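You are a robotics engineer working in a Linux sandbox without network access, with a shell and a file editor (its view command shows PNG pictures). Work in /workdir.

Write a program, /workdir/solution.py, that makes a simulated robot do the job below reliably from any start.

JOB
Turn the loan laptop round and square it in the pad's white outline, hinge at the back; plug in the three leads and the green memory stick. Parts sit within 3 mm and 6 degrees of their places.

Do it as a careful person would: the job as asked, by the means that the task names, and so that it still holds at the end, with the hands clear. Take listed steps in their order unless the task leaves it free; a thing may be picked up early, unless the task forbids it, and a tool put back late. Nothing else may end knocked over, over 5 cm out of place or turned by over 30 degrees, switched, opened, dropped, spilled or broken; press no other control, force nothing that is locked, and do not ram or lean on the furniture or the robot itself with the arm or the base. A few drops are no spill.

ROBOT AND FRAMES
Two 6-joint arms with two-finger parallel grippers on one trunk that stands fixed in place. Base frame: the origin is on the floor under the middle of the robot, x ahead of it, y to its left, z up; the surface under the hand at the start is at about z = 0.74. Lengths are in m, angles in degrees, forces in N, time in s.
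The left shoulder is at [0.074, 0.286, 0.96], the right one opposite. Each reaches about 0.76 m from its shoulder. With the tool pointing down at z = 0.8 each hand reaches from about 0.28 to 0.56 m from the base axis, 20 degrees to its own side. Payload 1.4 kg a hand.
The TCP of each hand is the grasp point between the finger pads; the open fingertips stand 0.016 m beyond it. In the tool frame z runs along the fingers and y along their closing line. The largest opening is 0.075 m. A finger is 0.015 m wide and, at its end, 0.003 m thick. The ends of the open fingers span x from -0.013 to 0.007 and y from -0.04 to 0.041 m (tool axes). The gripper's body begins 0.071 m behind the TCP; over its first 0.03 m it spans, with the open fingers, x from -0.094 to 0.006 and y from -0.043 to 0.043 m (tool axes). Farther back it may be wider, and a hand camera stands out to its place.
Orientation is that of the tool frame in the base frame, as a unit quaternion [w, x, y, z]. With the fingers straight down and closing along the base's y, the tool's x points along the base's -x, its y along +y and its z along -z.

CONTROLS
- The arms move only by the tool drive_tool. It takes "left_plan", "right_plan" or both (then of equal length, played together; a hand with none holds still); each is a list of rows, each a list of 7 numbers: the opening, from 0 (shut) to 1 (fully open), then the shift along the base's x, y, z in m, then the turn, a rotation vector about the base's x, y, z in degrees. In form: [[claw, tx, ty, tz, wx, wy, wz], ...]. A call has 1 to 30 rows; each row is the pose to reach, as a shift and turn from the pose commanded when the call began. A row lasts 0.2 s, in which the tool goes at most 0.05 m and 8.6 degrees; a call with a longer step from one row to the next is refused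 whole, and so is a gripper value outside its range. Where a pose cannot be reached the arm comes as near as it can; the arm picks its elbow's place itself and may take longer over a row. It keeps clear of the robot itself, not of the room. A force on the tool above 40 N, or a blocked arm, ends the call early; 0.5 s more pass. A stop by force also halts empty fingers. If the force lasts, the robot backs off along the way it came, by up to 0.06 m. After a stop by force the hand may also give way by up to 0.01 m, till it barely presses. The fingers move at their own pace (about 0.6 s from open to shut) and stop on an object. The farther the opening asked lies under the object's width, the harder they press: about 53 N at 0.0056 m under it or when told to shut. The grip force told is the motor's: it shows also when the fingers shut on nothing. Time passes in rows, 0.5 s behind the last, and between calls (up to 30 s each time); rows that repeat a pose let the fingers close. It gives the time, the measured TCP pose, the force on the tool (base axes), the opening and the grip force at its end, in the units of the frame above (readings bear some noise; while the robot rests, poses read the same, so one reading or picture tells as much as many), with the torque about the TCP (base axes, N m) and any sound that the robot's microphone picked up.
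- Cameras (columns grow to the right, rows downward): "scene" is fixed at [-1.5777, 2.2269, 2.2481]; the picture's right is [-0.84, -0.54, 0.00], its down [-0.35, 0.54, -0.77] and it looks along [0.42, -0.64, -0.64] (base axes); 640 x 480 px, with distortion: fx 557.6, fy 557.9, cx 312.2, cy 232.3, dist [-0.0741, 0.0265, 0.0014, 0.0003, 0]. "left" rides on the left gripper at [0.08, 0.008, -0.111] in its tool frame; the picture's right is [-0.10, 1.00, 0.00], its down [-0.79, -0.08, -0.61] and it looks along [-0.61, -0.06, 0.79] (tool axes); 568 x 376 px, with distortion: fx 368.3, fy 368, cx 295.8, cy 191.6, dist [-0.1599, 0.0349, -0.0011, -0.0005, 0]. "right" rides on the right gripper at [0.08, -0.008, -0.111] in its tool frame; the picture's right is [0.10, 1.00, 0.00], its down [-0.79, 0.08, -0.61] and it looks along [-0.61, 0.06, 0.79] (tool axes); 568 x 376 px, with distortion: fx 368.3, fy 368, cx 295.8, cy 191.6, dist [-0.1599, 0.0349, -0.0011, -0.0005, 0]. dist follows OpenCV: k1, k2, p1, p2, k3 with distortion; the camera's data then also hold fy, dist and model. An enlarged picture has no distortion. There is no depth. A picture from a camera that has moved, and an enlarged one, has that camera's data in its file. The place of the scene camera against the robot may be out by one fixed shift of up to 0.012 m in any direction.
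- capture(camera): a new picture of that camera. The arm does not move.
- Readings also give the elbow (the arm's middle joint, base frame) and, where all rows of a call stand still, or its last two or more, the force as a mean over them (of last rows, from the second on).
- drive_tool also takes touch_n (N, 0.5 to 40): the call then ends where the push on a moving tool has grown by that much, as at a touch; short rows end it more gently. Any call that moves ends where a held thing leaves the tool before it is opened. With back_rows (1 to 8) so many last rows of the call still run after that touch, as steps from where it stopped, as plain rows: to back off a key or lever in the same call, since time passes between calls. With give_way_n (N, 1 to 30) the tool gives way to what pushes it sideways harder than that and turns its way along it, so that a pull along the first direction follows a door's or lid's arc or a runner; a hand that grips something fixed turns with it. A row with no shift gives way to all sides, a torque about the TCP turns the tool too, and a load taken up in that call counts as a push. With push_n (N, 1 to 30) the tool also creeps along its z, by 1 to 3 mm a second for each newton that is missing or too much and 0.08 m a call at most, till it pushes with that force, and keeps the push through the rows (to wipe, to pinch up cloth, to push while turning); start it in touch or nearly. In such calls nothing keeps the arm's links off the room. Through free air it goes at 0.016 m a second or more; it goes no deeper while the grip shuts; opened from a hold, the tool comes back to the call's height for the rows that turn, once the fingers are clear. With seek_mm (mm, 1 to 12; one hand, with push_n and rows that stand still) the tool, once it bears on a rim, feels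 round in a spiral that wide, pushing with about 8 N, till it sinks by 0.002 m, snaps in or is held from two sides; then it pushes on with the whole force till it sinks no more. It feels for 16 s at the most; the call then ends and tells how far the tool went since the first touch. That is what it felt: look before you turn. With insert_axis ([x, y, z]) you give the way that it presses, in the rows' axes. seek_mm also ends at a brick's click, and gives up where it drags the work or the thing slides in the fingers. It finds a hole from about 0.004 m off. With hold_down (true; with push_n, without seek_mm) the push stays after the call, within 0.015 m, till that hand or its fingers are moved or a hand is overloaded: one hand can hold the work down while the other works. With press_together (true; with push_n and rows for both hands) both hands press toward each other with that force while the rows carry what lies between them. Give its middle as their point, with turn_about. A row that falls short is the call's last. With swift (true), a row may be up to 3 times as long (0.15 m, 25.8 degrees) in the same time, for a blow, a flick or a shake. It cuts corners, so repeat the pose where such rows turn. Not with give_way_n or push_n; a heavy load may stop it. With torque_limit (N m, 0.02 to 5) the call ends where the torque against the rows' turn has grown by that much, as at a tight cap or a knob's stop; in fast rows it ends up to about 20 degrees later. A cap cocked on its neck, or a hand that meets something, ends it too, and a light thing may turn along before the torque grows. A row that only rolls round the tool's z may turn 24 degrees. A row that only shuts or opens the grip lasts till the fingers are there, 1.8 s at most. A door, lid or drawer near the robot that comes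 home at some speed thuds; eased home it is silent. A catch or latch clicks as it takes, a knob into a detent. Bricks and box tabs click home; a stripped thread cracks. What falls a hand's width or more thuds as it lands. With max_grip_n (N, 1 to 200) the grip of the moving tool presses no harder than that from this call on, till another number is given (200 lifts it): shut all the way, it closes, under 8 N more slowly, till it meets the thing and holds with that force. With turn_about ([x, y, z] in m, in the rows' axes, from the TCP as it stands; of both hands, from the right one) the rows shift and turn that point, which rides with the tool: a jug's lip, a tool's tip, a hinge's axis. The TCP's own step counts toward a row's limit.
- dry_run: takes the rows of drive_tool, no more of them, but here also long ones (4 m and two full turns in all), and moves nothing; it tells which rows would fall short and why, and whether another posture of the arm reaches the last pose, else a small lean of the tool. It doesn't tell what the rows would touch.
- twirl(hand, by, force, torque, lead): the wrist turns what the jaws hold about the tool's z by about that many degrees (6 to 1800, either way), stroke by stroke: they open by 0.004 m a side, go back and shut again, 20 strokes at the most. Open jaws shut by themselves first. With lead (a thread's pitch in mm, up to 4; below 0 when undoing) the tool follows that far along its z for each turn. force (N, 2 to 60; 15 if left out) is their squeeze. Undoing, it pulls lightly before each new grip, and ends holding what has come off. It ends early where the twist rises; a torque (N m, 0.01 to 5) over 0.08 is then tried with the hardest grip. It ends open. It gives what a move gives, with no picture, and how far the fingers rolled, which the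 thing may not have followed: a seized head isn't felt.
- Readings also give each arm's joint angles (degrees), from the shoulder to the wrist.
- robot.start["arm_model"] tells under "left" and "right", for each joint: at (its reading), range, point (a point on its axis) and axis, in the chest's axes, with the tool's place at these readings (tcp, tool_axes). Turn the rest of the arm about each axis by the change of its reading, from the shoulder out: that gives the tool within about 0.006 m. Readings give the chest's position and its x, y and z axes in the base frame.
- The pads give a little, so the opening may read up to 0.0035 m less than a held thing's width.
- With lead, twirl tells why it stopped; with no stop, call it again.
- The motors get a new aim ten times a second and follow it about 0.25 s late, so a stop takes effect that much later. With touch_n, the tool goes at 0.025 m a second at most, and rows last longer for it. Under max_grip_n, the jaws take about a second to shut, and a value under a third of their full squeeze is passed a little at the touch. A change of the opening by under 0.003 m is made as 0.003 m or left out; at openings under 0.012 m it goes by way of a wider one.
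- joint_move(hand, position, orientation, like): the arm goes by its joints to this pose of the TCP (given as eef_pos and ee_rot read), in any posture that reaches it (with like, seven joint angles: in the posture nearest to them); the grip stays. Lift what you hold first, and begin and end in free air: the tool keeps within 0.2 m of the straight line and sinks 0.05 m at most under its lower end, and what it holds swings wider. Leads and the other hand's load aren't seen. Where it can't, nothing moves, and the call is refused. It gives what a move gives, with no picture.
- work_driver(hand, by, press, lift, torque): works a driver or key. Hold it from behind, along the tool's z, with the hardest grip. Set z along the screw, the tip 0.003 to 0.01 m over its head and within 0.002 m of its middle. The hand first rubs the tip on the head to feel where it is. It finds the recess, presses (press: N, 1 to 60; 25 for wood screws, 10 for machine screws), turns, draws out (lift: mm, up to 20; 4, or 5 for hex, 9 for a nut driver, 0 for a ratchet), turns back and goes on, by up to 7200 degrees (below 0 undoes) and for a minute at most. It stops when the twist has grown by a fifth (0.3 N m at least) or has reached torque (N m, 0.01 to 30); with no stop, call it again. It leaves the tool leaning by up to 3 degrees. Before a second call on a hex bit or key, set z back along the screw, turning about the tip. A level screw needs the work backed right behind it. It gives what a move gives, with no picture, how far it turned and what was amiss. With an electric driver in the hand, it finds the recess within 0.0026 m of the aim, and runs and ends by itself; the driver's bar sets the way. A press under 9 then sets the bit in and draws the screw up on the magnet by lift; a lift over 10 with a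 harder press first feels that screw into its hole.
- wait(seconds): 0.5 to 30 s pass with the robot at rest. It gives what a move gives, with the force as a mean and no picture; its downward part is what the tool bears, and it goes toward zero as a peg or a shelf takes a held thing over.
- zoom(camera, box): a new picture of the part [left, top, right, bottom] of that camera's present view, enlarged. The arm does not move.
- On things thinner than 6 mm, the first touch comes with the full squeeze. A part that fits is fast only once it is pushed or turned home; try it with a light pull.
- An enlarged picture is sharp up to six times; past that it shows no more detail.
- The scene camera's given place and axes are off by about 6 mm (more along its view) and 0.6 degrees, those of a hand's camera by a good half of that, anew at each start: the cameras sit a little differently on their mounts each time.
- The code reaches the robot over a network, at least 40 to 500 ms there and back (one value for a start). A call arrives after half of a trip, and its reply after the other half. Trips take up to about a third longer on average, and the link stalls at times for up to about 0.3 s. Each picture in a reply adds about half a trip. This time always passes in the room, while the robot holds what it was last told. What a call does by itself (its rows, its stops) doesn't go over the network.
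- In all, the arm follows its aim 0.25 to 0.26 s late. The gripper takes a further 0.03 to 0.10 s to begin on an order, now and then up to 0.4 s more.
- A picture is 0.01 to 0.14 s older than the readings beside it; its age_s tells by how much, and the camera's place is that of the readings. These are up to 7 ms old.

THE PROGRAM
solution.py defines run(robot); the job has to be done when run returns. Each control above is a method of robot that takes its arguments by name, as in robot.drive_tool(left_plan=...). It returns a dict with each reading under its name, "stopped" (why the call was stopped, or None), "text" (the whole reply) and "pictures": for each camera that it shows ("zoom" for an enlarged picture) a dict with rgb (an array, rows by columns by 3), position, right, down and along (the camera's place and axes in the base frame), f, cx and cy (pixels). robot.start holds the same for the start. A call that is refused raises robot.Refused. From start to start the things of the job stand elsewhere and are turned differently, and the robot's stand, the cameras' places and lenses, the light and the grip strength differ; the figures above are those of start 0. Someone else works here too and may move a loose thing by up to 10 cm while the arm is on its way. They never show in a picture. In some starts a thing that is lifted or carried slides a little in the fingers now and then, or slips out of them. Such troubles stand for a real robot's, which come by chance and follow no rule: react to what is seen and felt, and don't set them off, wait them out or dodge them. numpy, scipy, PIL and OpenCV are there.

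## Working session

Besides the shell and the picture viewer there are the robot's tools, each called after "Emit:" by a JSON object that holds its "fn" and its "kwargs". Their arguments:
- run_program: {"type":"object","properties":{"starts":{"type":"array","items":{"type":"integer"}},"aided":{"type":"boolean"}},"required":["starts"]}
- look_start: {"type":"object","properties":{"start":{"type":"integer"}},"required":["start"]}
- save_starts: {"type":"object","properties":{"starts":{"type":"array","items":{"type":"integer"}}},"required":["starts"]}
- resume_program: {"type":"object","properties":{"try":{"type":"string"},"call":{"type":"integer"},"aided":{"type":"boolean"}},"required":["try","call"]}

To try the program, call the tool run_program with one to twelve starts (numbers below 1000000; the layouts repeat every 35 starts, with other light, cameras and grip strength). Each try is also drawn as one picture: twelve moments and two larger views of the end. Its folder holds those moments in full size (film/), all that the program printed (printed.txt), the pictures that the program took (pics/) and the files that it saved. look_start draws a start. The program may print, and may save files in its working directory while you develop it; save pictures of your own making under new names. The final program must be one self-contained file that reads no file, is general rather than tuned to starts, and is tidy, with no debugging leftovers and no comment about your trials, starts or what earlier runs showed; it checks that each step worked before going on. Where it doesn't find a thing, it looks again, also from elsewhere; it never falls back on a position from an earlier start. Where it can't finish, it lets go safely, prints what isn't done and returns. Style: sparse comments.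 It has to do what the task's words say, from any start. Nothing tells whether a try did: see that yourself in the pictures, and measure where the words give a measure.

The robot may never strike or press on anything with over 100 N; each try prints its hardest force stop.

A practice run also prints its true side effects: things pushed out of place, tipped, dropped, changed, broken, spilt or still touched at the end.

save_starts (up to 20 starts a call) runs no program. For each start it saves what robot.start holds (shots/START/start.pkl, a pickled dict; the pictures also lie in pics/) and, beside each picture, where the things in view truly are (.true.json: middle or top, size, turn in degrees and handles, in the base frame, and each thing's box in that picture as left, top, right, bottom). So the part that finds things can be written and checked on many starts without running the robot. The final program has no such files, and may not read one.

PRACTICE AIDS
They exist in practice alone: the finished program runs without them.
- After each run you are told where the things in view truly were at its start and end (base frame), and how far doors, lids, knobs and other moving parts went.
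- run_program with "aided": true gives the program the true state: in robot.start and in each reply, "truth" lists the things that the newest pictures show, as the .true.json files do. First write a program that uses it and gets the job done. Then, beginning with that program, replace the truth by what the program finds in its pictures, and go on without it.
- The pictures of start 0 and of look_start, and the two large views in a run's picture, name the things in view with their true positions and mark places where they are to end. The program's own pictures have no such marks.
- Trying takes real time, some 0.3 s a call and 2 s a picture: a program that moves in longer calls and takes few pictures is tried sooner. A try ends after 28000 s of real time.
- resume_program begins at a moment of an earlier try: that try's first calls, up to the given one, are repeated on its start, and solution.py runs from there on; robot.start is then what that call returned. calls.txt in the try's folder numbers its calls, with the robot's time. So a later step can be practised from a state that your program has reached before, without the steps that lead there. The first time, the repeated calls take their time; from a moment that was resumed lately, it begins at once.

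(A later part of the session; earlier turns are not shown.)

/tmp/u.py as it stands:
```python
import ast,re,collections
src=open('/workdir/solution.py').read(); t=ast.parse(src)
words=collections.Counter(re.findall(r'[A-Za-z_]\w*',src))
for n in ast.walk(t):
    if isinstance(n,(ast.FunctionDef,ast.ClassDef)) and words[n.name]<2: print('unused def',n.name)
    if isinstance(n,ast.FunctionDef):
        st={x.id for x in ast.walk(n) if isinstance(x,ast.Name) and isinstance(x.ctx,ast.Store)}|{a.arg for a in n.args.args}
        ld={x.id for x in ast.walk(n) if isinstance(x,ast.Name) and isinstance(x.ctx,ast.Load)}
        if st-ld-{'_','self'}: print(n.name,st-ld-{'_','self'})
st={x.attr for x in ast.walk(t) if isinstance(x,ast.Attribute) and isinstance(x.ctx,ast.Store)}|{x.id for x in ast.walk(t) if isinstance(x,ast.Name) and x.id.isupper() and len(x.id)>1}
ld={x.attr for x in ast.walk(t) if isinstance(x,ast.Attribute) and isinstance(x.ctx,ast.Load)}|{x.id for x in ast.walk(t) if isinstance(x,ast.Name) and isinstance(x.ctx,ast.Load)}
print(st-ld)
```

```bash
cd /workdir && ./build src/z_main.py && python3 /tmp/u.py; awk 'length>120' solution.py; wc -l solution.py; grep -nE "open\(|pickle|truth|trace|print\(|#" solution.py; sed -n 1,40p solution.py; cp solution.py /tmp/sol_068.py; cp -r src /tmp/src_w11b
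```

```text
set()
1930 solution.py
817:            # the held part and the nearer finger may leave only the port's upper front corner in sight
840:        self.x[self.ORIGIN] = 0.4, 0.15, 0.74 - TABLE  # only where the search for the pad begins
994:        if (H @ self.P @ H.T)[3:6, 3:6].trace() > (1.2 * DEG) ** 2:
1778:        # the snap may come just before the part is home
1889:            print('Trouble:', trouble)
1923:            print('Not done: the laptop is not square in the outline.')
1926:                print(f'Not done: the {part.name} is not plugged in.')
"""Square the loan laptop in the pad's outline, then plug in its three leads and the memory stick.

Places are in the pad's frame (origin in the middle of the outline, x to the back) unless named otherwise.
"""
import contextlib
import copy
import functools
import itertools

import cv2
import numpy as np
from scipy.ndimage import gaussian_filter1d, map_coordinates
from scipy.spatial.transform import Rotation

DEG = np.pi / 180
EX, EY, EZ = np.eye(3)
DOWN = np.diag([-1.0, 1.0, -1.0])
norm = np.linalg.norm

OPENING = 0.075
FINGERTIP = np.array([0.005, 0, 0.016])
FINGER = np.array([[x, side * y, z] for side in (-1, 1) for x, y, z in (
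    (0.001, 0.003, 0), (-0.006, 0.003, 0), (0.002, 0.007, -0.017), (-0.014, 0.007, -0.017))])
STIFFNESS = np.array([80.0, 80.0, 80.0, 10.0, 10.0, 10.0])
LAG = np.array([0.3, 0.7, 0.75, 0.6, 0.6, 0.55]) * DEG
SLACK = np.array([0.15, 0.17, 0.22, 0.3, 0.3, 0.3]) * DEG


class Trouble(Exception):
    """A step did not work."""


def rmat(v):
    return Rotation.from_rotvec(v).as_matrix()


def rvec(R):
    return Rotation.from_matrix(R).as_rotvec()
```

Emit:
{"fn": "run_program", "kwargs": {"starts": [424,425,426,427,428,429,430,431,432,433,434,435]}}

```text
start 424: the program ran to its end; ended at 395 s after 297 calls; force stops 0; side effects: none; picture: runs/068_start424/film.png
truly, at the start (base frame, m): loan laptop middle [0.41, 0.19, 0.751], turned -159.0 degrees; black power plug middle [0.511, -0.14, 0.746], turned 6.0 degrees; yellow network plug middle [0.407, -0.201, 0.746], turned -2.0 degrees; white screen plug middle [0.358, -0.152, 0.745], turned 0.0 degrees; green memory stick middle [0.291, -0.166, 0.745], turned -13.0 degrees; loan laptop lid middle [0.41, 0.192, 0.764], turned to -0.0 degrees (shut 0.0, open 110.0); white screen lead middle [0.495, -0.307, 0.743]; yellow network lead middle [0.539, -0.283, 0.743]; black power lead middle [0.589, -0.212, 0.743]
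truly, at the end (base frame, m): loan laptop middle [0.37, 0.145, 0.751], turned -90.0 degrees; yellow network plug middle [0.4, -0.03, 0.752], turned 0.0 degrees; white screen plug middle [0.348, -0.034, 0.752], turned 0.0 degrees; green memory stick middle [0.296, -0.034, 0.752], turned 0.0 degrees; loan laptop lid middle [0.369, 0.145, 0.764], turned to -0.0 degrees (shut 0.0, open 110.0); white screen lead middle [0.487, -0.229, 0.743]; yellow network lead middle [0.529, -0.18, 0.744]
truly, parts that move: loan laptop lid turns from 0 (shut) to 110 (open) degrees: -0 at the start, -0 to -0 on the way, -0 at the end

start 425: the program ran to its end; ended at 495 s after 318 calls; force stops 0; side effects: none; picture: runs/068_start425/film.png
truly, at the start (base frame, m): loan laptop middle [0.385, 0.329, 0.751], turned -131.0 degrees; black power plug middle [0.485, -0.106, 0.746], turned -6.0 degrees; yellow network plug middle [0.422, -0.12, 0.746], turned 6.0 degrees; white screen plug middle [0.374, -0.111, 0.745], turned -8.0 degrees; loan laptop lid middle [0.384, 0.33, 0.764], turned to -0.0 degrees (shut 0.0, open 110.0); white screen lead middle [0.497, -0.262, 0.743]; loan desk leaflet middle [0.735, 0.317, 0.873], turned -90.0 degrees; yellow network lead middle [0.544, -0.223, 0.743]; chair base leaflet middle [0.729, -0.66, 0.873], turned -90.0 degrees
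truly, at the end (base frame, m): loan laptop middle [0.37, 0.195, 0.751], turned -90.0 degrees; black power plug middle [0.454, 0.018, 0.752], turned 3.0 degrees; yellow network plug middle [0.402, 0.02, 0.752], turned 2.0 degrees; white screen plug middle [0.349, 0.016, 0.752], turned 0.0 degrees; green memory stick middle [0.298, 0.015, 0.752], turned 0.0 degrees; loan laptop lid middle [0.369, 0.195, 0.764], turned to -0.0 degrees (shut 0.0, open 110.0); white screen lead middle [0.486, -0.179, 0.743]
truly, parts that move: loan laptop lid turns from 0 (shut) to 110 (open) degrees: -0 at the start, -0 to -0 on the way, -0 at the end

start 426: the program ran to its end; ended at 440 s after 295 calls; force stops 0; side effects: none; picture: runs/068_start426/film.png
truly, at the start (base frame, m): loan laptop middle [0.39, 0.31, 0.751], turned -77.0 degrees; black power plug middle [0.503, -0.087, 0.746], turned -1.0 degrees; yellow network plug middle [0.398, -0.076, 0.746], turned -6.0 degrees; white screen plug middle [0.348, -0.03, 0.745], turned 0.0 degrees; green memory stick middle [0.301, -0.092, 0.745], turned 22.0 degrees; loan laptop lid middle [0.389, 0.31, 0.764], turned to -0.0 degrees (shut 0.0, open 110.0); white screen lead middle [0.493, -0.194, 0.743]; chair base leaflet middle [0.729, -0.61, 0.873], turned -90.0 degrees; yellow network lead middle [0.532, -0.167, 0.743]
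truly, at the end (base frame, m): loan laptop middle [0.37, 0.245, 0.751], turned -90.0 degrees; black power plug middle [0.453, 0.068, 0.752], turned 3.0 degrees; yellow network plug middle [0.4, 0.07, 0.752], turned 0.0 degrees; white screen plug middle [0.348, 0.066, 0.752], turned 1.0 degrees; green memory stick middle [0.296, 0.066, 0.752], turned 0.0 degrees; loan laptop lid middle [0.369, 0.245, 0.764], turned to -0.0 degrees (shut 0.0, open 110.0); white screen lead middle [0.489, -0.13, 0.743]
truly, parts that move: loan laptop lid turns from 0 (shut) to 110 (open) degrees: -0 at the start, -0 to -0 on the way, -0 at the end

start 427: the program ran to its end; ended at 643 s after 427 calls; force stops 0; side effects: none; picture: runs/068_start427/film.png
truly, at the start (base frame, m): loan laptop middle [0.483, 0.454, 0.751], turned 124.0 degrees; black power plug middle [0.624, -0.051, 0.746], turned 4.0 degrees; yellow network plug middle [0.479, -0.036, 0.746], turned -8.0 degrees; white screen plug middle [0.427, -0.076, 0.745], turned -6.0 degrees; green memory stick middle [0.385, -0.127, 0.745], turned 19.0 degrees; loan laptop lid middle [0.484, 0.454, 0.764], turned to -0.0 degrees (shut 0.0, open 110.0); white screen lead middle [0.586, -0.213, 0.743]; yellow network lead middle [0.624, -0.141, 0.743]; black power lead middle [0.694, -0.117, 0.743]
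truly, at the end (base frame, m): loan laptop middle [0.47, 0.245, 0.751], turned -90.0 degrees; black power plug middle [0.553, 0.068, 0.752], turned 3.0 degrees; yellow network plug middle [0.5, 0.07, 0.752], turned -1.0 degrees; white screen plug middle [0.448, 0.067, 0.752], turned 0.0 degrees; green memory stick middle [0.396, 0.066, 0.752], turned 0.0 degrees; loan laptop lid middle [0.469, 0.245, 0.764], turned to -0.0 degrees (shut 0.0, open 110.0)
truly, parts that move: loan laptop lid turns from 0 (shut) to 110 (open) degrees: -0 at the start, -0 to -0 on the way, -0 at the end

start 428: the program ran to its end; ended at 351 s after 274 calls; force stops 0; side effects: none; picture: runs/068_start428/film.png
truly, at the start (base frame, m): loan laptop middle [0.369, 0.268, 0.751], turned -74.0 degrees; black power plug middle [0.485, -0.036, 0.746], turned -3.0 degrees; yellow network plug middle [0.437, -0.051, 0.746], turned 6.0 degrees; loan laptop lid middle [0.368, 0.267, 0.764], turned to -0.0 degrees (shut 0.0, open 110.0); white screen lead middle [0.498, -0.202, 0.743]; loan desk leaflet middle [0.725, 0.429, 0.873], turned -89.0 degrees; chair base leaflet middle [0.729, -0.61, 0.873], turned -90.0 degrees; yellow network lead middle [0.547, -0.166, 0.743]
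truly, at the end (base frame, m): loan laptop middle [0.37, 0.246, 0.751], turned -90.0 degrees; black power plug middle [0.454, 0.069, 0.752], turned 3.0 degrees; yellow network plug middle [0.401, 0.071, 0.752], turned 2.0 degrees; white screen plug middle [0.349, 0.067, 0.752], turned 0.0 degrees; green memory stick middle [0.297, 0.066, 0.752], turned 0.0 degrees; loan laptop lid middle [0.368, 0.246, 0.764], turned to -0.0 degrees (shut 0.0, open 110.0); white screen lead middle [0.487, -0.128, 0.744]
truly, parts that move: loan laptop lid turns from 0 (shut) to 110 (open) degrees: -0 at the start, -0 to -0 on the way, -0 at the end

start 429: the program ran to its end; ended at 466 s after 351 calls; force stops 0; side effects: none; picture: runs/068_start429/film.png
truly, at the start (base frame, m): loan laptop middle [0.339, 0.28, 0.751], turned -170.0 degrees; black power plug middle [0.484, -0.077, 0.746], turned -8.0 degrees; yellow network plug middle [0.422, -0.12, 0.746], turned -3.0 degrees; white screen plug middle [0.369, -0.096, 0.745], turned -3.0 degrees; loan laptop lid middle [0.339, 0.281, 0.764], turned to -0.0 degrees (shut 0.0, open 110.0); white screen lead middle [0.497, -0.255, 0.743]; yellow network lead middle [0.54, -0.22, 0.743]; black power lead middle [0.574, -0.148, 0.743]; loan desk leaflet middle [0.731, 0.312, 0.873], turned -89.0 degrees
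truly, at the end (base frame, m): loan laptop middle [0.37, 0.196, 0.751], turned -90.0 degrees; black power plug middle [0.453, 0.019, 0.752], turned 3.0 degrees; yellow network plug middle [0.401, 0.021, 0.752], turned 1.0 degrees; white screen plug middle [0.348, 0.017, 0.752], turned 0.0 degrees; green memory stick middle [0.297, 0.016, 0.752], turned 0.0 degrees; loan laptop lid middle [0.369, 0.196, 0.764], turned to -0.0 degrees (shut 0.0, open 110.0); white screen lead middle [0.487, -0.178, 0.744]
truly, parts that move: loan laptop lid turns from 0 (shut) to 110 (open) degrees: -0 at the start, -0 to -0 on the way, -0 at the end

start 430: the program ran to its end; ended at 452 s after 329 calls; force stops 0; side effects: none; picture: runs/068_start430/film.png
truly, at the start (base frame, m): loan laptop middle [0.411, 0.143, 0.751], turned -107.0 degrees; black power plug middle [0.479, -0.269, 0.746], turned 7.0 degrees; yellow network plug middle [0.436, -0.301, 0.746], turned 7.0 degrees; white screen plug middle [0.343, -0.299, 0.745], turned 6.0 degrees; green memory stick middle [0.234, -0.24, 0.745], turned -16.0 degrees; loan laptop lid middle [0.41, 0.144, 0.764], turned to -0.0 degrees (shut 0.0, open 110.0); white screen lead middle [0.496, -0.431, 0.743]; yellow network lead middle [0.555, -0.392, 0.743]; black power lead middle [0.581, -0.318, 0.743]
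truly, at the end (base frame, m): loan laptop middle [0.371, 0.045, 0.751], turned -90.0 degrees; black power plug middle [0.454, -0.131, 0.752], turned 3.0 degrees; yellow network plug middle [0.402, -0.13, 0.752], turned 1.0 degrees; white screen plug middle [0.35, -0.133, 0.752], turned 0.0 degrees; green memory stick middle [0.297, -0.134, 0.751], turned 0.0 degrees; white screen lead middle [0.486, -0.328, 0.743]; yellow network lead middle [0.529, -0.28, 0.744]; black power lead middle [0.571, -0.235, 0.745]; loan laptop lid middle [0.37, 0.045, 0.764], turned to -0.0 degrees (shut 0.0, open 110.0)
truly, parts that move: loan laptop lid turns from 0 (shut) to 110 (open) degrees: -0 at the start, -0 to -0 on the way, -0 at the end

start 431: the program ran to its end; ended at 515 s after 367 calls; force stops 0; side effects: none; picture: runs/068_start431/film.png
truly, at the start (base frame, m): loan laptop middle [0.433, 0.291, 0.751], turned 104.0 degrees; black power plug middle [0.578, -0.205, 0.746], turned -5.0 degrees; yellow network plug middle [0.538, -0.235, 0.746], turned 5.0 degrees; white screen plug middle [0.468, -0.221, 0.745], turned 1.0 degrees; green memory stick middle [0.359, -0.266, 0.745], turned -14.0 degrees; loan laptop lid middle [0.435, 0.292, 0.764], turned to -0.0 degrees (shut 0.0, open 110.0)
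truly, at the end (base frame, m): loan laptop middle [0.472, 0.095, 0.751], turned -90.0 degrees; black power plug middle [0.555, -0.082, 0.752], turned 3.0 degrees; yellow network plug middle [0.502, -0.08, 0.752], turned 1.0 degrees; white screen plug middle [0.45, -0.083, 0.752], turned 0.0 degrees; green memory stick middle [0.398, -0.084, 0.752], turned 0.0 degrees; white screen lead middle [0.586, -0.278, 0.743]
truly, parts that move: loan laptop lid turns from 0 (shut) to 110 (open) degrees: -0 at the start, -0 to -0 on the way, -0 at the end

start 432: the program ran to its end; ended at 665 s after 459 calls; force stops 0; side effects: none; picture: runs/068_start432/film.png
truly, at the start (base frame, m): loan laptop middle [0.531, 0.08, 0.751], turned 74.0 degrees; black power plug middle [0.674, -0.258, 0.746], turned 0.0 degrees; yellow network plug middle [0.536, -0.249, 0.746], turned -2.0 degrees; white screen plug middle [0.489, -0.281, 0.745], turned 4.0 degrees; green memory stick middle [0.396, -0.25, 0.745], turned -16.0 degrees; loan laptop lid middle [0.532, 0.08, 0.764], turned to -0.0 degrees (shut 0.0, open 110.0); white screen lead middle [0.642, -0.42, 0.743]
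truly, at the end (base frame, m): loan laptop middle [0.521, 0.045, 0.751], turned -90.0 degrees; black power plug middle [0.604, -0.132, 0.752], turned 3.0 degrees; yellow network plug middle [0.551, -0.13, 0.752], turned 1.0 degrees; white screen plug middle [0.499, -0.133, 0.752], turned 0.0 degrees; green memory stick middle [0.447, -0.134, 0.751], turned 0.0 degrees; white screen lead middle [0.636, -0.328, 0.744]
truly, parts that move: loan laptop lid turns from 0 (shut) to 110 (open) degrees: -0 at the start, -0 to -0 on the way, -0 at the end
Trouble: a move ended early: stopped in row 2 (left hand): the arm was blocked (hand on something outside); the commanded pose is now the measured one

start 433: the program ran to its end; ended at 489 s after 313 calls; force stops 0; side effects: none; picture: runs/068_start433/film.png
truly, at the start (base frame, m): loan laptop middle [0.539, 0.406, 0.751], turned -70.0 degrees; black power plug middle [0.58, -0.19, 0.746], turned 0.0 degrees; yellow network plug middle [0.519, -0.154, 0.746], turned 3.0 degrees; white screen plug middle [0.455, -0.202, 0.745], turned -6.0 degrees; green memory stick middle [0.286, -0.169, 0.745], turned 12.0 degrees; white screen lead middle [0.595, -0.331, 0.743]; loan laptop lid middle [0.538, 0.405, 0.764], turned to -0.0 degrees (shut 0.0, open 110.0)
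truly, at the end (base frame, m): loan laptop middle [0.471, 0.145, 0.751], turned -90.0 degrees; black power plug middle [0.554, -0.032, 0.752], turned 3.0 degrees; white screen plug middle [0.45, -0.034, 0.751], turned 1.0 degrees; green memory stick middle [0.398, -0.034, 0.752], turned 0.0 degrees; loan laptop lid middle [0.47, 0.145, 0.764], turned to -0.0 degrees (shut 0.0, open 110.0); white screen lead middle [0.586, -0.228, 0.743]
truly, parts that move: loan laptop lid turns from 0 (shut) to 110 (open) degrees: -0 at the start, -0 to -0 on the way, -0 at the end

start 434: the program ran to its end; ended at 430 s after 313 calls; force stops 0; side effects: none; picture: runs/068_start434/film.png
truly, at the start (base frame, m): loan laptop middle [0.397, 0.17, 0.751], turned 146.0 degrees; black power plug middle [0.507, -0.088, 0.746], turned -1.0 degrees; yellow network plug middle [0.436, -0.135, 0.746], turned -8.0 degrees; white screen plug middle [0.385, -0.076, 0.745], turned -6.0 degrees; green memory stick middle [0.297, -0.155, 0.745], turned 35.0 degrees; white screen lead middle [0.5, -0.245, 0.743]; loan laptop lid middle [0.398, 0.171, 0.764], turned to -0.0 degrees (shut 0.0, open 110.0); yellow network lead middle [0.545, -0.229, 0.743]; black power lead middle [0.585, -0.159, 0.743]
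truly, at the end (base frame, m): loan laptop middle [0.371, 0.195, 0.751], turned -90.0 degrees; black power plug middle [0.454, 0.018, 0.752], turned 3.0 degrees; yellow network plug middle [0.401, 0.02, 0.752], turned 1.0 degrees; white screen plug middle [0.349, 0.017, 0.752], turned 0.0 degrees; green memory stick middle [0.298, 0.016, 0.752], turned 0.0 degrees; loan laptop lid middle [0.369, 0.195, 0.764], turned to -0.0 degrees (shut 0.0, open 110.0); white screen lead middle [0.487, -0.179, 0.743]
truly, parts that move: loan laptop lid turns from 0 (shut) to 110 (open) degrees: -0 at the start, -0 to -0 on the way, -0 at the end

start 435: the program ran to its end; ended at 541 s after 355 calls; force stops 0; side effects: none; picture: runs/068_start435/film.png
truly, at the start (base frame, m): loan laptop middle [0.506, 0.166, 0.751], turned 86.0 degrees; black power plug middle [0.611, -0.268, 0.746], turned 2.0 degrees; yellow network plug middle [0.516, -0.24, 0.746], turned 4.0 degrees; white screen plug middle [0.445, -0.285, 0.745], turned -1.0 degrees; green memory stick middle [0.383, -0.231, 0.745], turned 32.0 degrees; loan laptop lid middle [0.507, 0.166, 0.764], turned to -0.0 degrees (shut 0.0, open 110.0); white screen lead middle [0.592, -0.422, 0.743]; yellow network lead middle [0.638, -0.356, 0.743]; black power lead middle [0.691, -0.324, 0.743]
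truly, at the end (base frame, m): loan laptop middle [0.472, 0.046, 0.751], turned -90.0 degrees; white screen plug middle [0.449, -0.133, 0.752], turned 0.0 degrees; green memory stick middle [0.397, -0.133, 0.752], turned 0.0 degrees; white screen lead middle [0.586, -0.328, 0.743]
truly, parts that move: loan laptop lid turns from 0 (shut) to 110 (open) degrees: -0 at the start, -0 to -0 on the way, -0 at the end
```

```bash
cd /workdir && cat tools/ends.py; python3 tools/ends.py 068 0 6 && cp /tmp/v.png /tmp/v1.png && python3 tools/ends.py 068 6 12; grep -n -B1 -A1 "joint_move" runs/068_start432/calls.txt | grep -A1 dry_run | head -20; ls runs/068_start432/pics | head -100 | tr '\n' ' '
```

```text
import sys,glob,cv2,numpy as np,os
rows=[]
for d in sorted(glob.glob(f'/workdir/runs/{sys.argv[1]}*'))[int(sys.argv[2]):int(sys.argv[3])]:
    fs=sorted(glob.glob(d+'/pics/*.png'),key=lambda f:int(os.path.basename(f).split('_')[0]))
    zs=[f for f in fs if 'zoom' in f][-5:]
    ims=[cv2.resize(cv2.imread(f)[::-1,::-1],(284,188),interpolation=cv2.INTER_AREA) for f in zs]
    r=np.hstack(ims); r=(255*(r/255.)**0.65).astype(np.uint8); cv2.putText(r,d.split('start')[-1],(3,20),0,0.7,(0,255,255),2); rows.append(r)
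cv2.imwrite('/tmp/v.png',np.vstack(rows))
325-325 496.3 s dry_run
326:326 497.1 s joint_move
327-327 497.2 s dry_run
328:328 498.0 s joint_move
000_left.json 000_left.png 000_right.json 000_right.png 000_scene.json 000_scene.png 006_right.json 006_right.png 009_left.json 009_left.png 014_right.json 014_right.png 024_right.json 024_right.png 036_left.json 036_left.png 049_right.json 049_right.png 062_left.json 062_left.png 072_left.json 072_left.png 082_left.json 082_left.png 092_left.json 092_left.png 103_right.json 103_right.png 106_right.json 106_right.png 120_left.json 120_left.png 133_left.json 133_left.png 144_left.json 144_left.png 166_right.json 166_right.png 169_right.json 169_right.png 182_left.json 182_left.png 194_left.json 194_left.png 203_left.json 203_left.png 207_left.json 207_left.png 214_right.json 214_right.png 217_right.json 217_right.png 218_zoom.json 218_zoom.png 227_right.json 227_right.png 228_zoom.json 228_zoom.png 231_right.json 231_right.png 232_zoom.json 232_zoom.png 239_right.json 239_right.png 263_right.json 263_right.png 264_zoom.json 264_zoom.png 267_left.json 267_left.png 275_right.json 275_right.png 278_right.json 278_right.png 279_zoom.json 279_zoom.png 286_right.json 286_right.png 287_zoom.json 287_zoom.png 290_right.json 290_right.png 291_zoom.json 291_zoom.png 297_right.json 297_right.png 316_right.json 316_right.png 317_zoom.json 317_zoom.png 320_left.json 320_left.png 328_right.json 328_right.png 331_right.json 331_right.png 332_zoom.json 332_zoom.png 338_right.json 338_right.png 
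```

View /tmp/v1.png

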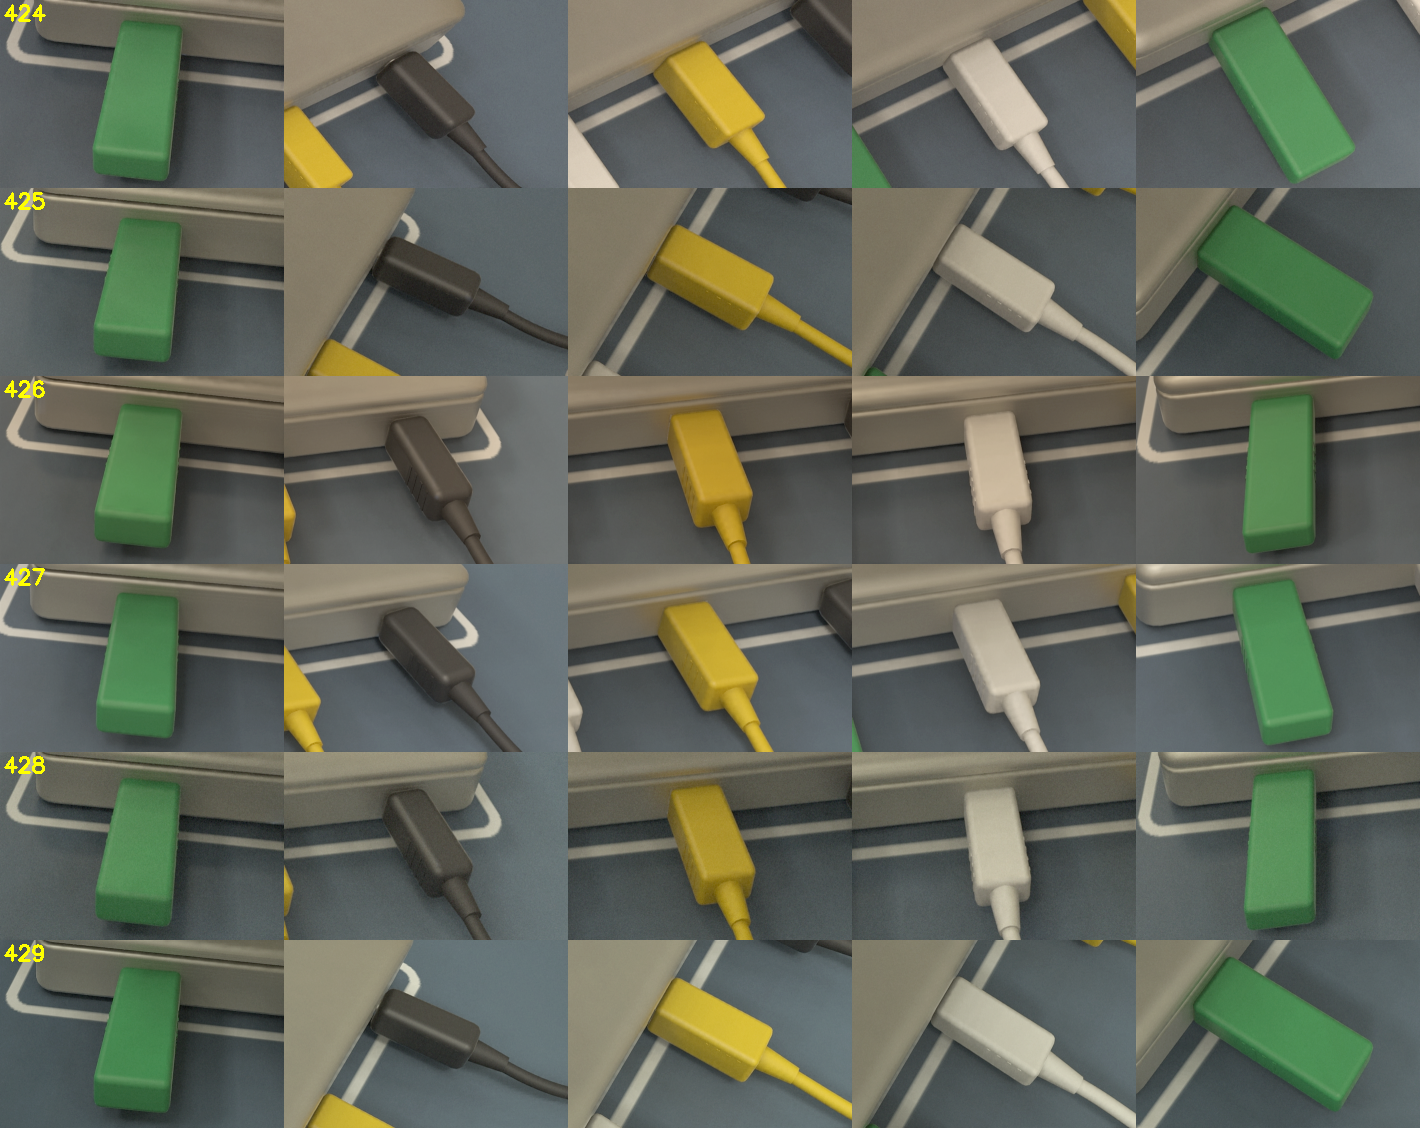

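View /tmp/v.png

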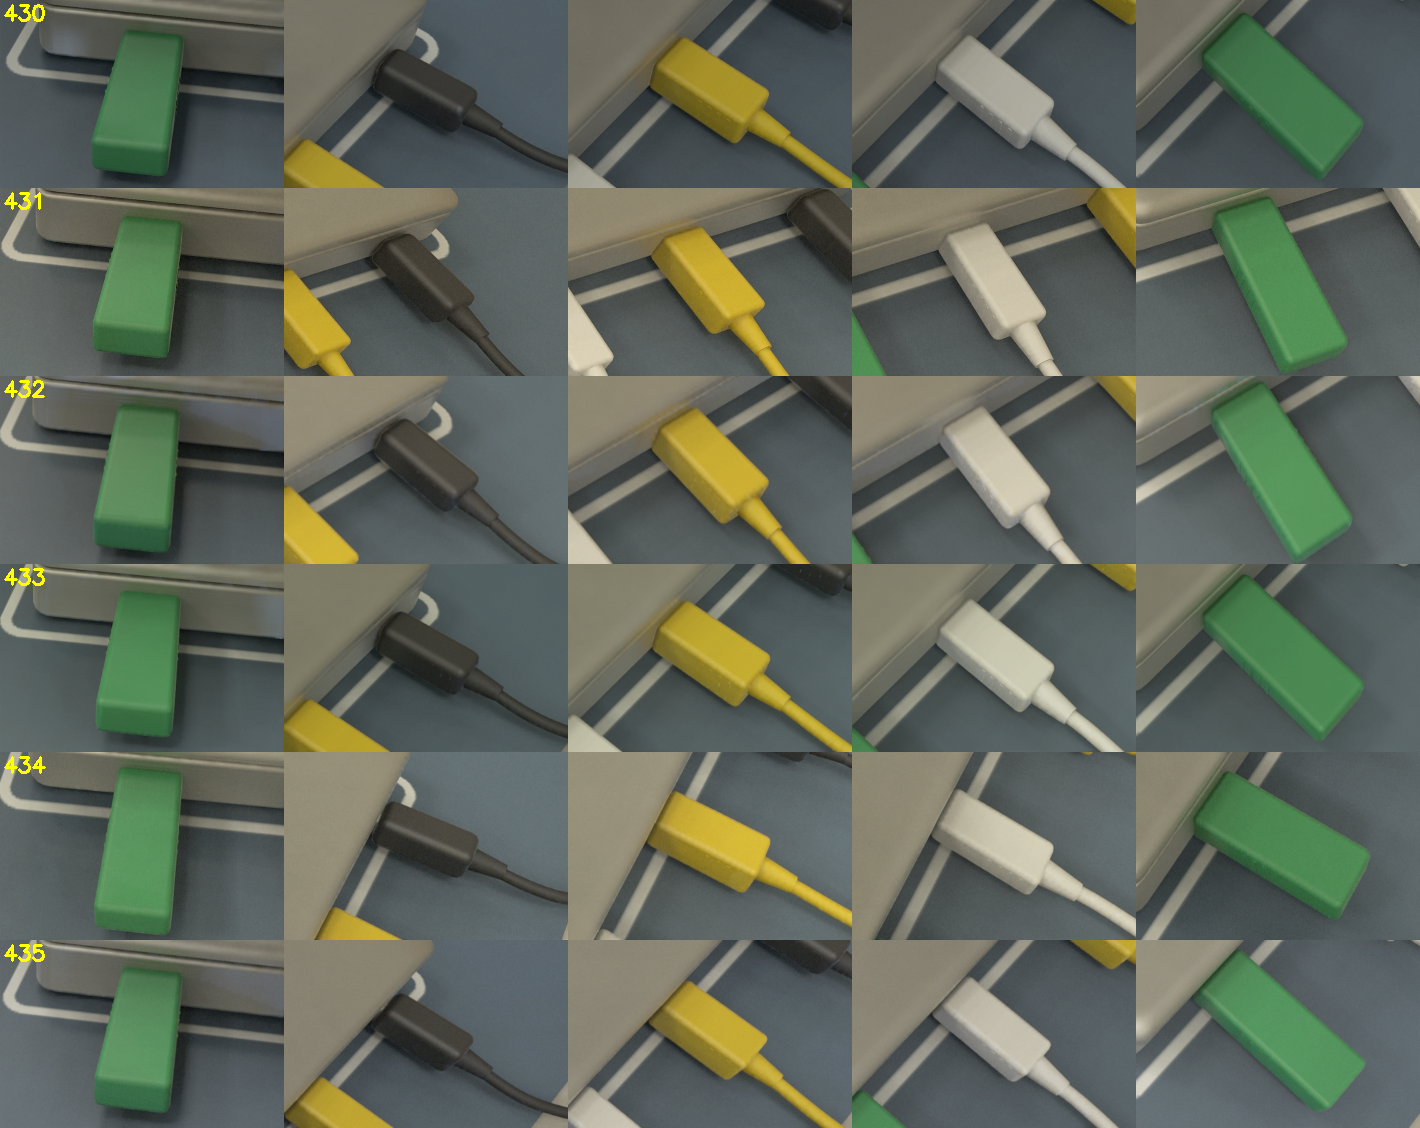

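```bash
cd /workdir && awk '{printf "%s", ($3=="drive_tool"?".":" "$1":"substr($3,1,3)" ")}' runs/068_start432/calls.txt; echo; ./mk
```

```text
 1:s  2:s  3:s  4:s  5:s  6:s  7:s  8:s  9:s  10:s  11:s  12:s  13:s  14:s  15:s  16:s  17:s  18:s  19:s  20:s  21:s  22:s  23:s  24:s  25:s  26:s  27:s  28:s  29:s  30:s  31:s  32:s  33:s  34:s  35:s  36:s  37:s  38:s  39:s  40:s  41:s  42:s  43:s  44:s  45:s  46:s  47:s  48:s  49:s  50:s  51:s  52:s  53:s  54:s  55:s  56:s  57:s  58:s  59:s  60:s  61:s  62:s  63:s  64:s  65:s  66:s  67:s  68:s  69:s  70:s  71:s  72:s  73:s  74:s  75:s  76:s  77:s  78:s  79:s  80:s  81:s  82:s  83:s  84:s  85:s  86:s  87:s  88:s  89:s  90:s  91:s  92:s  93:s  94:s  95:s  96:s  97:s  98:s  99:s  100:s  101:s  102:s  103:s  104:s  105:s  106:s  107:s  108:s  109:s  110:s  111:s  112:s  113:s  114:s  115:s  116:s  117:s  118:s  119:s  120:s  121:s  122:s  123:s  124:s  125:s  126:s  127:s  128:s  129:s  130:s  131:s  132:s  133:s  134:s  135:s  136:s  137:s  138:s  139:s  140:s  141:s  142:s  143:s  144:s  145:s  146:s  147:s  148:s  149:s  150:s  151:s  152:s  153:s  154:s  155:s  156:s  157:s  158:s  159:s  160:s  161:s  162:s  163:s  164:s  165:s  166:s  167:s  168:s  169:s  170:s  171:s  172:s  173:s  174:s  175:s  176:s  177:s  178:s  179:s  180:s  181:s  182:s  183:s  184:s  185:s  186:s  187:s  188:s  189:s  190:s  191:s  192:s  193:s  194:s  195:s  196:s  197:s  198:s  199:s  200:s  201:s  202:s  203:s  204:s  205:s  206:s  207:s  208:s  209:s  210:s  211:s  212:s  213:s  214:s  215:s  216:s  217:s  218:s  219:s  220:s  221:s  222:s  223:s  224:s  225:s  226:s  227:s  228:s  229:s  230:s  231:s  232:s  233:s  234:s  235:s  236:s  237:s  238:s  239:s  240:s  241:s  242:s  243:s  244:s  245:s  246:s  247:s  248:s  249:s  250:s  251:s  252:s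  253:s  254:s  255:s  256:s  257:s  258:s  259:s  260:s  261:s  262:s  263:s  264:s  265:s  266:s  267:s  268:s  269:s  270:s  271:s  272:s  273:s  274:s  275:s  276:s  277:s  278:s  279:s  280:s  281:s  282:s  283:s  284:s  285:s  286:s  287:s  288:s  289:s  290:s  291:s  292:s  293:s  294:s  295:s  296:s  297:s  298:s  299:s  300:s  301:s  302:s  303:s  304:s  305:s  306:s  307:s  308:s  309:s  310:s  311:s  312:s  313:s  314:s  315:s  316:s  317:s  318:s  319:s  320:s  321:s  322:s  323:s  324:s  325:s  326:s  327:s  328:s  329:s  330:s  331:s  332:s  333:s  334:s  335:s  336:s  337:s  338:s  339:s  340:s  341:s  342:s  343:s  344:s  345:s  346:s  347:s  348:s  349:s  350:s  351:s  352:s  353:s  354:s  355:s  356:s  357:s  358:s  359:s  360:s  361:s  362:s  363:s  364:s  365:s  366:s  367:s  368:s  369:s  370:s  371:s  372:s  373:s  374:s  375:s  376:s  377:s  378:s  379:s  380:s  381:s  382:s  383:s  384:s  385:s  386:s  387:s  388:s  389:s  390:s  391:s  392:s  393:s  394:s  395:s  396:s  397:s  398:s  399:s  400:s  401:s  402:s  403:s  404:s  405:s  406:s  407:s  408:s  409:s  410:s  411:s  412:s  413:s  414:s  415:s  416:s  417:s  418:s  419:s  420:s  421:s  422:s  423:s  424:s  425:s  426:s  427:s  428:s  429:s  430:s  431:s  432:s  433:s  434:s  435:s  436:s  437:s  438:s  439:s  440:s  441:s  442:s  443:s  444:s  445:s  446:s  447:s  448:s  449:s  450:s  451:s  452:s  453:s  454:s  455:s  456:s  457:s  458:s  459:s 
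```

Emit:
{"fn": "run_program", "kwargs": {"starts": [432], "aided": true}}

```text
start 432: the program ran to its end; ended at 557 s after 383 calls; force stops 0; side effects: none; picture: runs/069_start432/film.png
truly, at the start (base frame, m): loan laptop middle [0.531, 0.08, 0.751], turned 74.0 degrees; black power plug middle [0.674, -0.258, 0.746], turned 0.0 degrees; yellow network plug middle [0.536, -0.249, 0.746], turned -2.0 degrees; white screen plug middle [0.489, -0.281, 0.745], turned 4.0 degrees; green memory stick middle [0.396, -0.25, 0.745], turned -16.0 degrees; loan laptop lid middle [0.532, 0.08, 0.764], turned to -0.0 degrees (shut 0.0, open 110.0); white screen lead middle [0.642, -0.42, 0.743]
truly, at the end (base frame, m): loan laptop middle [0.52, 0.045, 0.751], turned -90.0 degrees; black power plug middle [0.604, -0.132, 0.752], turned 3.0 degrees; yellow network plug middle [0.551, -0.13, 0.752], turned 0.0 degrees; white screen plug middle [0.499, -0.133, 0.752], turned 0.0 degrees; green memory stick middle [0.447, -0.134, 0.752], turned 0.0 degrees
truly, parts that move: loan laptop lid turns from 0 (shut) to 110 (open) degrees: -0 at the start, -0 to -0 on the way, -0 at the end
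END lap [-0.3 -0.4] 0.0 true (array([0., 0.]), 0.0) [1, 1, 1, 1] 557 s 383 calls b21+ tw4.9 y21+ w12- w18+ g18+ strokes 11 picks 4 scans 5
```

```bash
cd /workdir && cp /tmp/sol_068.py solution.py && awk '$1>85 && $1<210 {printf "%s", ($4=="drive_tool"?".":" "$1":"substr($4,1,3)" ")}' runs/068_start432/calls.txt; echo; sed -n 145,170p runs/068_start432/calls.txt | tr '\n' ';'; cat tools/grid.py; python3 tools/grid.py runs/068_start432 92 103 106 120 133 144 166 169 182; grep stroke runs/069_start432/trace.txt | tr '\n' ';'; grep -A1 stroke runs/069_start432/trace.txt | grep look | cut -c1-70
```

```text
....... 93:joi  94:cap  95:dry ........ 104:joi  105:cap  106:dry ....... 114:joi  115:cap . 117:dry ................ 134:joi  135:cap . 137:joi  138:cap . 140:dry ....... 148:joi  149:cap  150:dry ........ 159:joi  160:cap  161:dry ...... 168:joi  169:cap . 171:joi  172:cap .. 175:dry .. 178:joi  179:cap  180:dry . 182:cap  183:zoo ....... 191:cap  192:zoo .. 195:cap  196:zoo ..... 202:cap .......
145 271.3 s drive_tool;146 272.7 s drive_tool;147 275.3 s drive_tool;148 276.1 s joint_move;149 276.2 s capture;150 276.5 s dry_run;151 280.1 s drive_tool;152 281.7 s drive_tool;153 282.9 s drive_tool;154 284.1 s drive_tool;155 285.3 s drive_tool;156 286.5 s drive_tool;157 287.9 s drive_tool;158 291.4 s drive_tool;159 292.1 s joint_move;160 292.2 s capture;161 292.6 s dry_run;162 295.2 s drive_tool;163 296.8 s drive_tool;164 298.0 s drive_tool;165 299.2 s drive_tool;166 300.6 s drive_tool;167 303.2 s drive_tool;168 304.0 s joint_move;169 304.1 s capture;170 307.5 s drive_tool;import sys,cv2,numpy as np,glob
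d=glob.glob(f'/workdir/runs/{sys.argv[1]}')[0]; ims=[]
for n in sys.argv[2:]:
    f=sorted(glob.glob(f'{d}/pics/{int(n):03d}_*.png'))[0]; im=cv2.resize(cv2.imread(f),(568,376))[::-1,::-1]
    im=np.ascontiguousarray((255*(im/255.)**0.7).astype(np.uint8)); cv2.putText(im,n,(3,20),0,0.7,(0,255,255),2); ims.append(im)
while len(ims)%3: ims.append(ims[0]*0)
cv2.imwrite('/tmp/v.png',np.vstack([np.hstack(ims[i:i+3]) for i in range(0,len(ims),3)]))
16 stroke right 24 104.0 True;25 stroke left 27 156.0 True;34 stroke right 26 156.0 True;43 stroke left 30 156.0 True;51 stroke left 26 156.0 True;60 stroke right 56 104.0 True;69 stroke left 105 130.0 True;80 stroke left 51 12.9 True;96 stroke right 72 6.3 True;113 stroke right 66 1.3 True;131 stroke left 99 1.1 True;19   look right 1 1 0 lap [-32.3  55. ] 148.3 true (array([-32.,  56.]
28   look left 1 1 0 lap [23.9 -8.7] 116.2 true (array([24., -9.]), 11
37   look right 1 1 0 lap [ 6.3 67.3] 88.7 true (array([ 6., 67.]), 89
46   look left 1 1 0 lap [-14.6 -24.8] 63.1 true (array([-14., -24.]),
54   look left 1 1 0 lap [30.9 34.3] 37.0 true (array([31., 34.]), 37.
63   look right 1 1 0 lap [-2.8 87.6] 20.2 true (array([-3., 87.]), 20
72   look left 1 1 0 lap [ 8.3 -5.1] -3.4 true (array([ 9., -5.]), -3.
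83   look left 1 1 0 lap [-0.3 -6.1] -0.5 true (array([ 0., -6.]), 0.0
99   look right 1 1 0 lap [-0.8 -1.6] 0.1 true (array([ 0., -1.]), 0.0
116   look right 1 1 0 lap [-0.7  1.3] 0.2 true (array([0., 1.]), 0.0)
134   look left 1 1 0 lap [-0.4  0.3] 0.1 true (array([0., 0.]), 0.0)Traceback (most recent call last):
  File "/workdir/tools/grid.py", line 2, in <module>
    d=glob.glob(f'/workdir/runs/{sys.argv[1]}')[0]; ims=[]
      ~~~~~~~~~~~~~~~~~~~~~~~~~~~~~~~~~~~~~~~~~^^^
IndexError: list index out of range
```

View /tmp/v.png

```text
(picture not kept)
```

```bash
cd /workdir && awk '$1>168 {printf "%s", ($4=="drive_tool"?".":" "$1":"substr($4,1,3)" ")}' runs/068_start432/calls.txt; echo; ls runs/068_start432/pics | grep png | tail -42 | tr '\n' ' '; grep -E " F |PRESS|lined" runs/069_start432/trace.txt | awk '/PRESS yellow/{c=1} c' | head -26 | cut -c1-110
```

```text
 169:cap . 171:joi  172:cap .. 175:dry .. 178:joi  179:cap  180:dry . 182:cap  183:zoo ....... 191:cap  192:zoo .. 195:cap  196:zoo ..... 202:cap ................ 219:dry ..... 225:cap  226:zoo . 228:joi  229:cap .. 232:dry .. 235:joi  236:cap  237:dry . 239:cap  240:zoo ..... 246:cap  247:zoo .. 250:cap  251:zoo ..... 257:cap ................. 275:cap  276:zoo . 278:joi  279:cap .. 282:dry .. 285:joi  286:cap  287:dry . 289:cap  290:zoo ..... 296:cap  297:zoo .. 300:cap  301:zoo ..... 307:cap ................. 325:dry  326:joi  327:dry  328:joi ......... 338:joi  339:cap .. 342:joi  343:cap .. 346:dry .. 349:joi  350:cap  351:dry . 353:cap  354:zoo ..... 360:cap  361:zoo .. 364:cap  365:zoo ..... 371:cap ................... 391:cap  392:zoo . 394:joi  395:cap .. 398:dry .. 401:joi  402:cap  403:dry . 405:cap  406:zoo ..... 412:cap  413:zoo .. 416:cap  417:zoo ..... 423:cap .................... 444:cap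  445:zoo .. 448:joi  449:cap  450:dry .. 453:joi  454:cap  455:zoo  456:zoo  457:zoo  458:zoo .
291_zoom.png 297_right.png 316_right.png 317_zoom.png 320_left.png 328_right.png 331_right.png 332_zoom.png 338_right.png 339_zoom.png 342_right.png 343_zoom.png 349_right.png 383_right.png 388_left.png 395_right.png 398_right.png 399_zoom.png 405_right.png 406_zoom.png 409_right.png 410_zoom.png 417_right.png 438_right.png 439_zoom.png 442_left.png 449_right.png 452_right.png 453_zoom.png 459_right.png 460_zoom.png 463_right.png 464_zoom.png 471_right.png 492_right.png 493_zoom.png 498_right.png 503_right.png 504_zoom.png 505_zoom.png 506_zoom.png 507_zoom.png 235 PRESS yellow IN [-0.1  1.2] [ 0.6 14.2  0.7]
276 lined [0. 0.] [-1.2  1.6 -2.7] twist 0 q [ 20.6  54.8  73.5  47.9  77.4 -72.1]
277    F 2 [-0.9  2.6 -1.7] [-1.2 -2.1 -0.8] [1.3 1.7 1.2] []
278    F 4 [-1.   3.8 -2. ] [-3.6 -6.3 -0.1] [1.1 2.2 1.3] []
279    F 6 [-0.9  4.3 -1.3] [-1.6 -8.4 -0.1] [0.5 4.3 1.9] []
280    F 9 [-1.   5.4 -1.2] [ -2.6 -10.4  -0.4] [0.8 5.9 2.4] []
281    F 12 [-0.9  6.7 -1.1] [ -3.9 -13.7  -0.9] [1.2 9.1 4.5] []
282    F 0 [-1.   2.  -1.6] [-1.1 -0.7 -1.2] [-0.3  2.3  2.5] []
282 PRESS white MISS [-0.9 -0.2] [-1.   2.  -1.6]
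298 lined [0.3 0. ] [ 1.5  1.6 -0.2] twist 0 q [ 20.4  54.8  72.9  48.2  77.5 -71.5]
299    F 2 [1.4 3.  0.2] [ 1.8 -1.5 -0.2] [-0.9  1.3 -0.1] []
300    F 2 [ 0.9  3.3 -0.5] [ 0.2 -1.4  4. ] [-0.2  1.3  0.8] []
301    F 2 [ 1.   3.4 -0.4] [-0.3 -3.1  4.1] [-0.3  1.8  1.1] []
302    F 2 [ 0.9  3.5 -0.5] [ 0.1 -3.9  4.5] [0.3 1.8 0.7] []
303    F 2 [ 1.   3.6 -0.6] [-2.8 -4.4  4.8] [0.2 1.4 0.5] []
304    F 4 [ 1.1  4.4 -0. ] [ 0.8 -4.1  4.3] [-0.6  1.4  1.1] []
305    F 6 [ 0.6  5.7 -0.1] [-1.4 -7.8  5. ] [2.2 3.6 2. ] []
306    F 9 [0.1 8.7 0.3] [ -1.7 -10.7   2.9] [-1.6  6.3  3.5] []
307    F 12 [-0.6 13.6  0.3] [ -1.3 -12.8   1.4] [-1.6  9.9  6.1] ['snap']
308    F 15 [-0.  14.5  1.2] [ -1.1 -13.6  -0.6] [-1.  13.   5.8] []
309    F 18 [-0.  15.7  1.4] [ -0.6 -18.2   0.7] [-0.2 15.3  6.1] []
310    F 0 [-0.   9.3  0.3] [ 1.3 -0.5  1.9] [0.7 0.1 2.5] []
310 PRESS white IN [1.  0.9] [-0.   9.3  0.3]
351 lined [0. 0.] [ 1.2  0.6 -0.1] twist 0 q [ 15.2  41.4 100.4  30.4  62.  -75.3]
352    F 2 [1.  2.5 0.6] [-2.1 -3.6  3.5] [0.2 0.2 1.9] []
353    F 2 [0.9 2.4 0.4] [-2.2 -3.8  4.3] [0.6 1.1 1.9] []
```

```bash
cd /workdir && cmp solution.py runs/068_start424/solution.py && echo same
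```

```text
same
```

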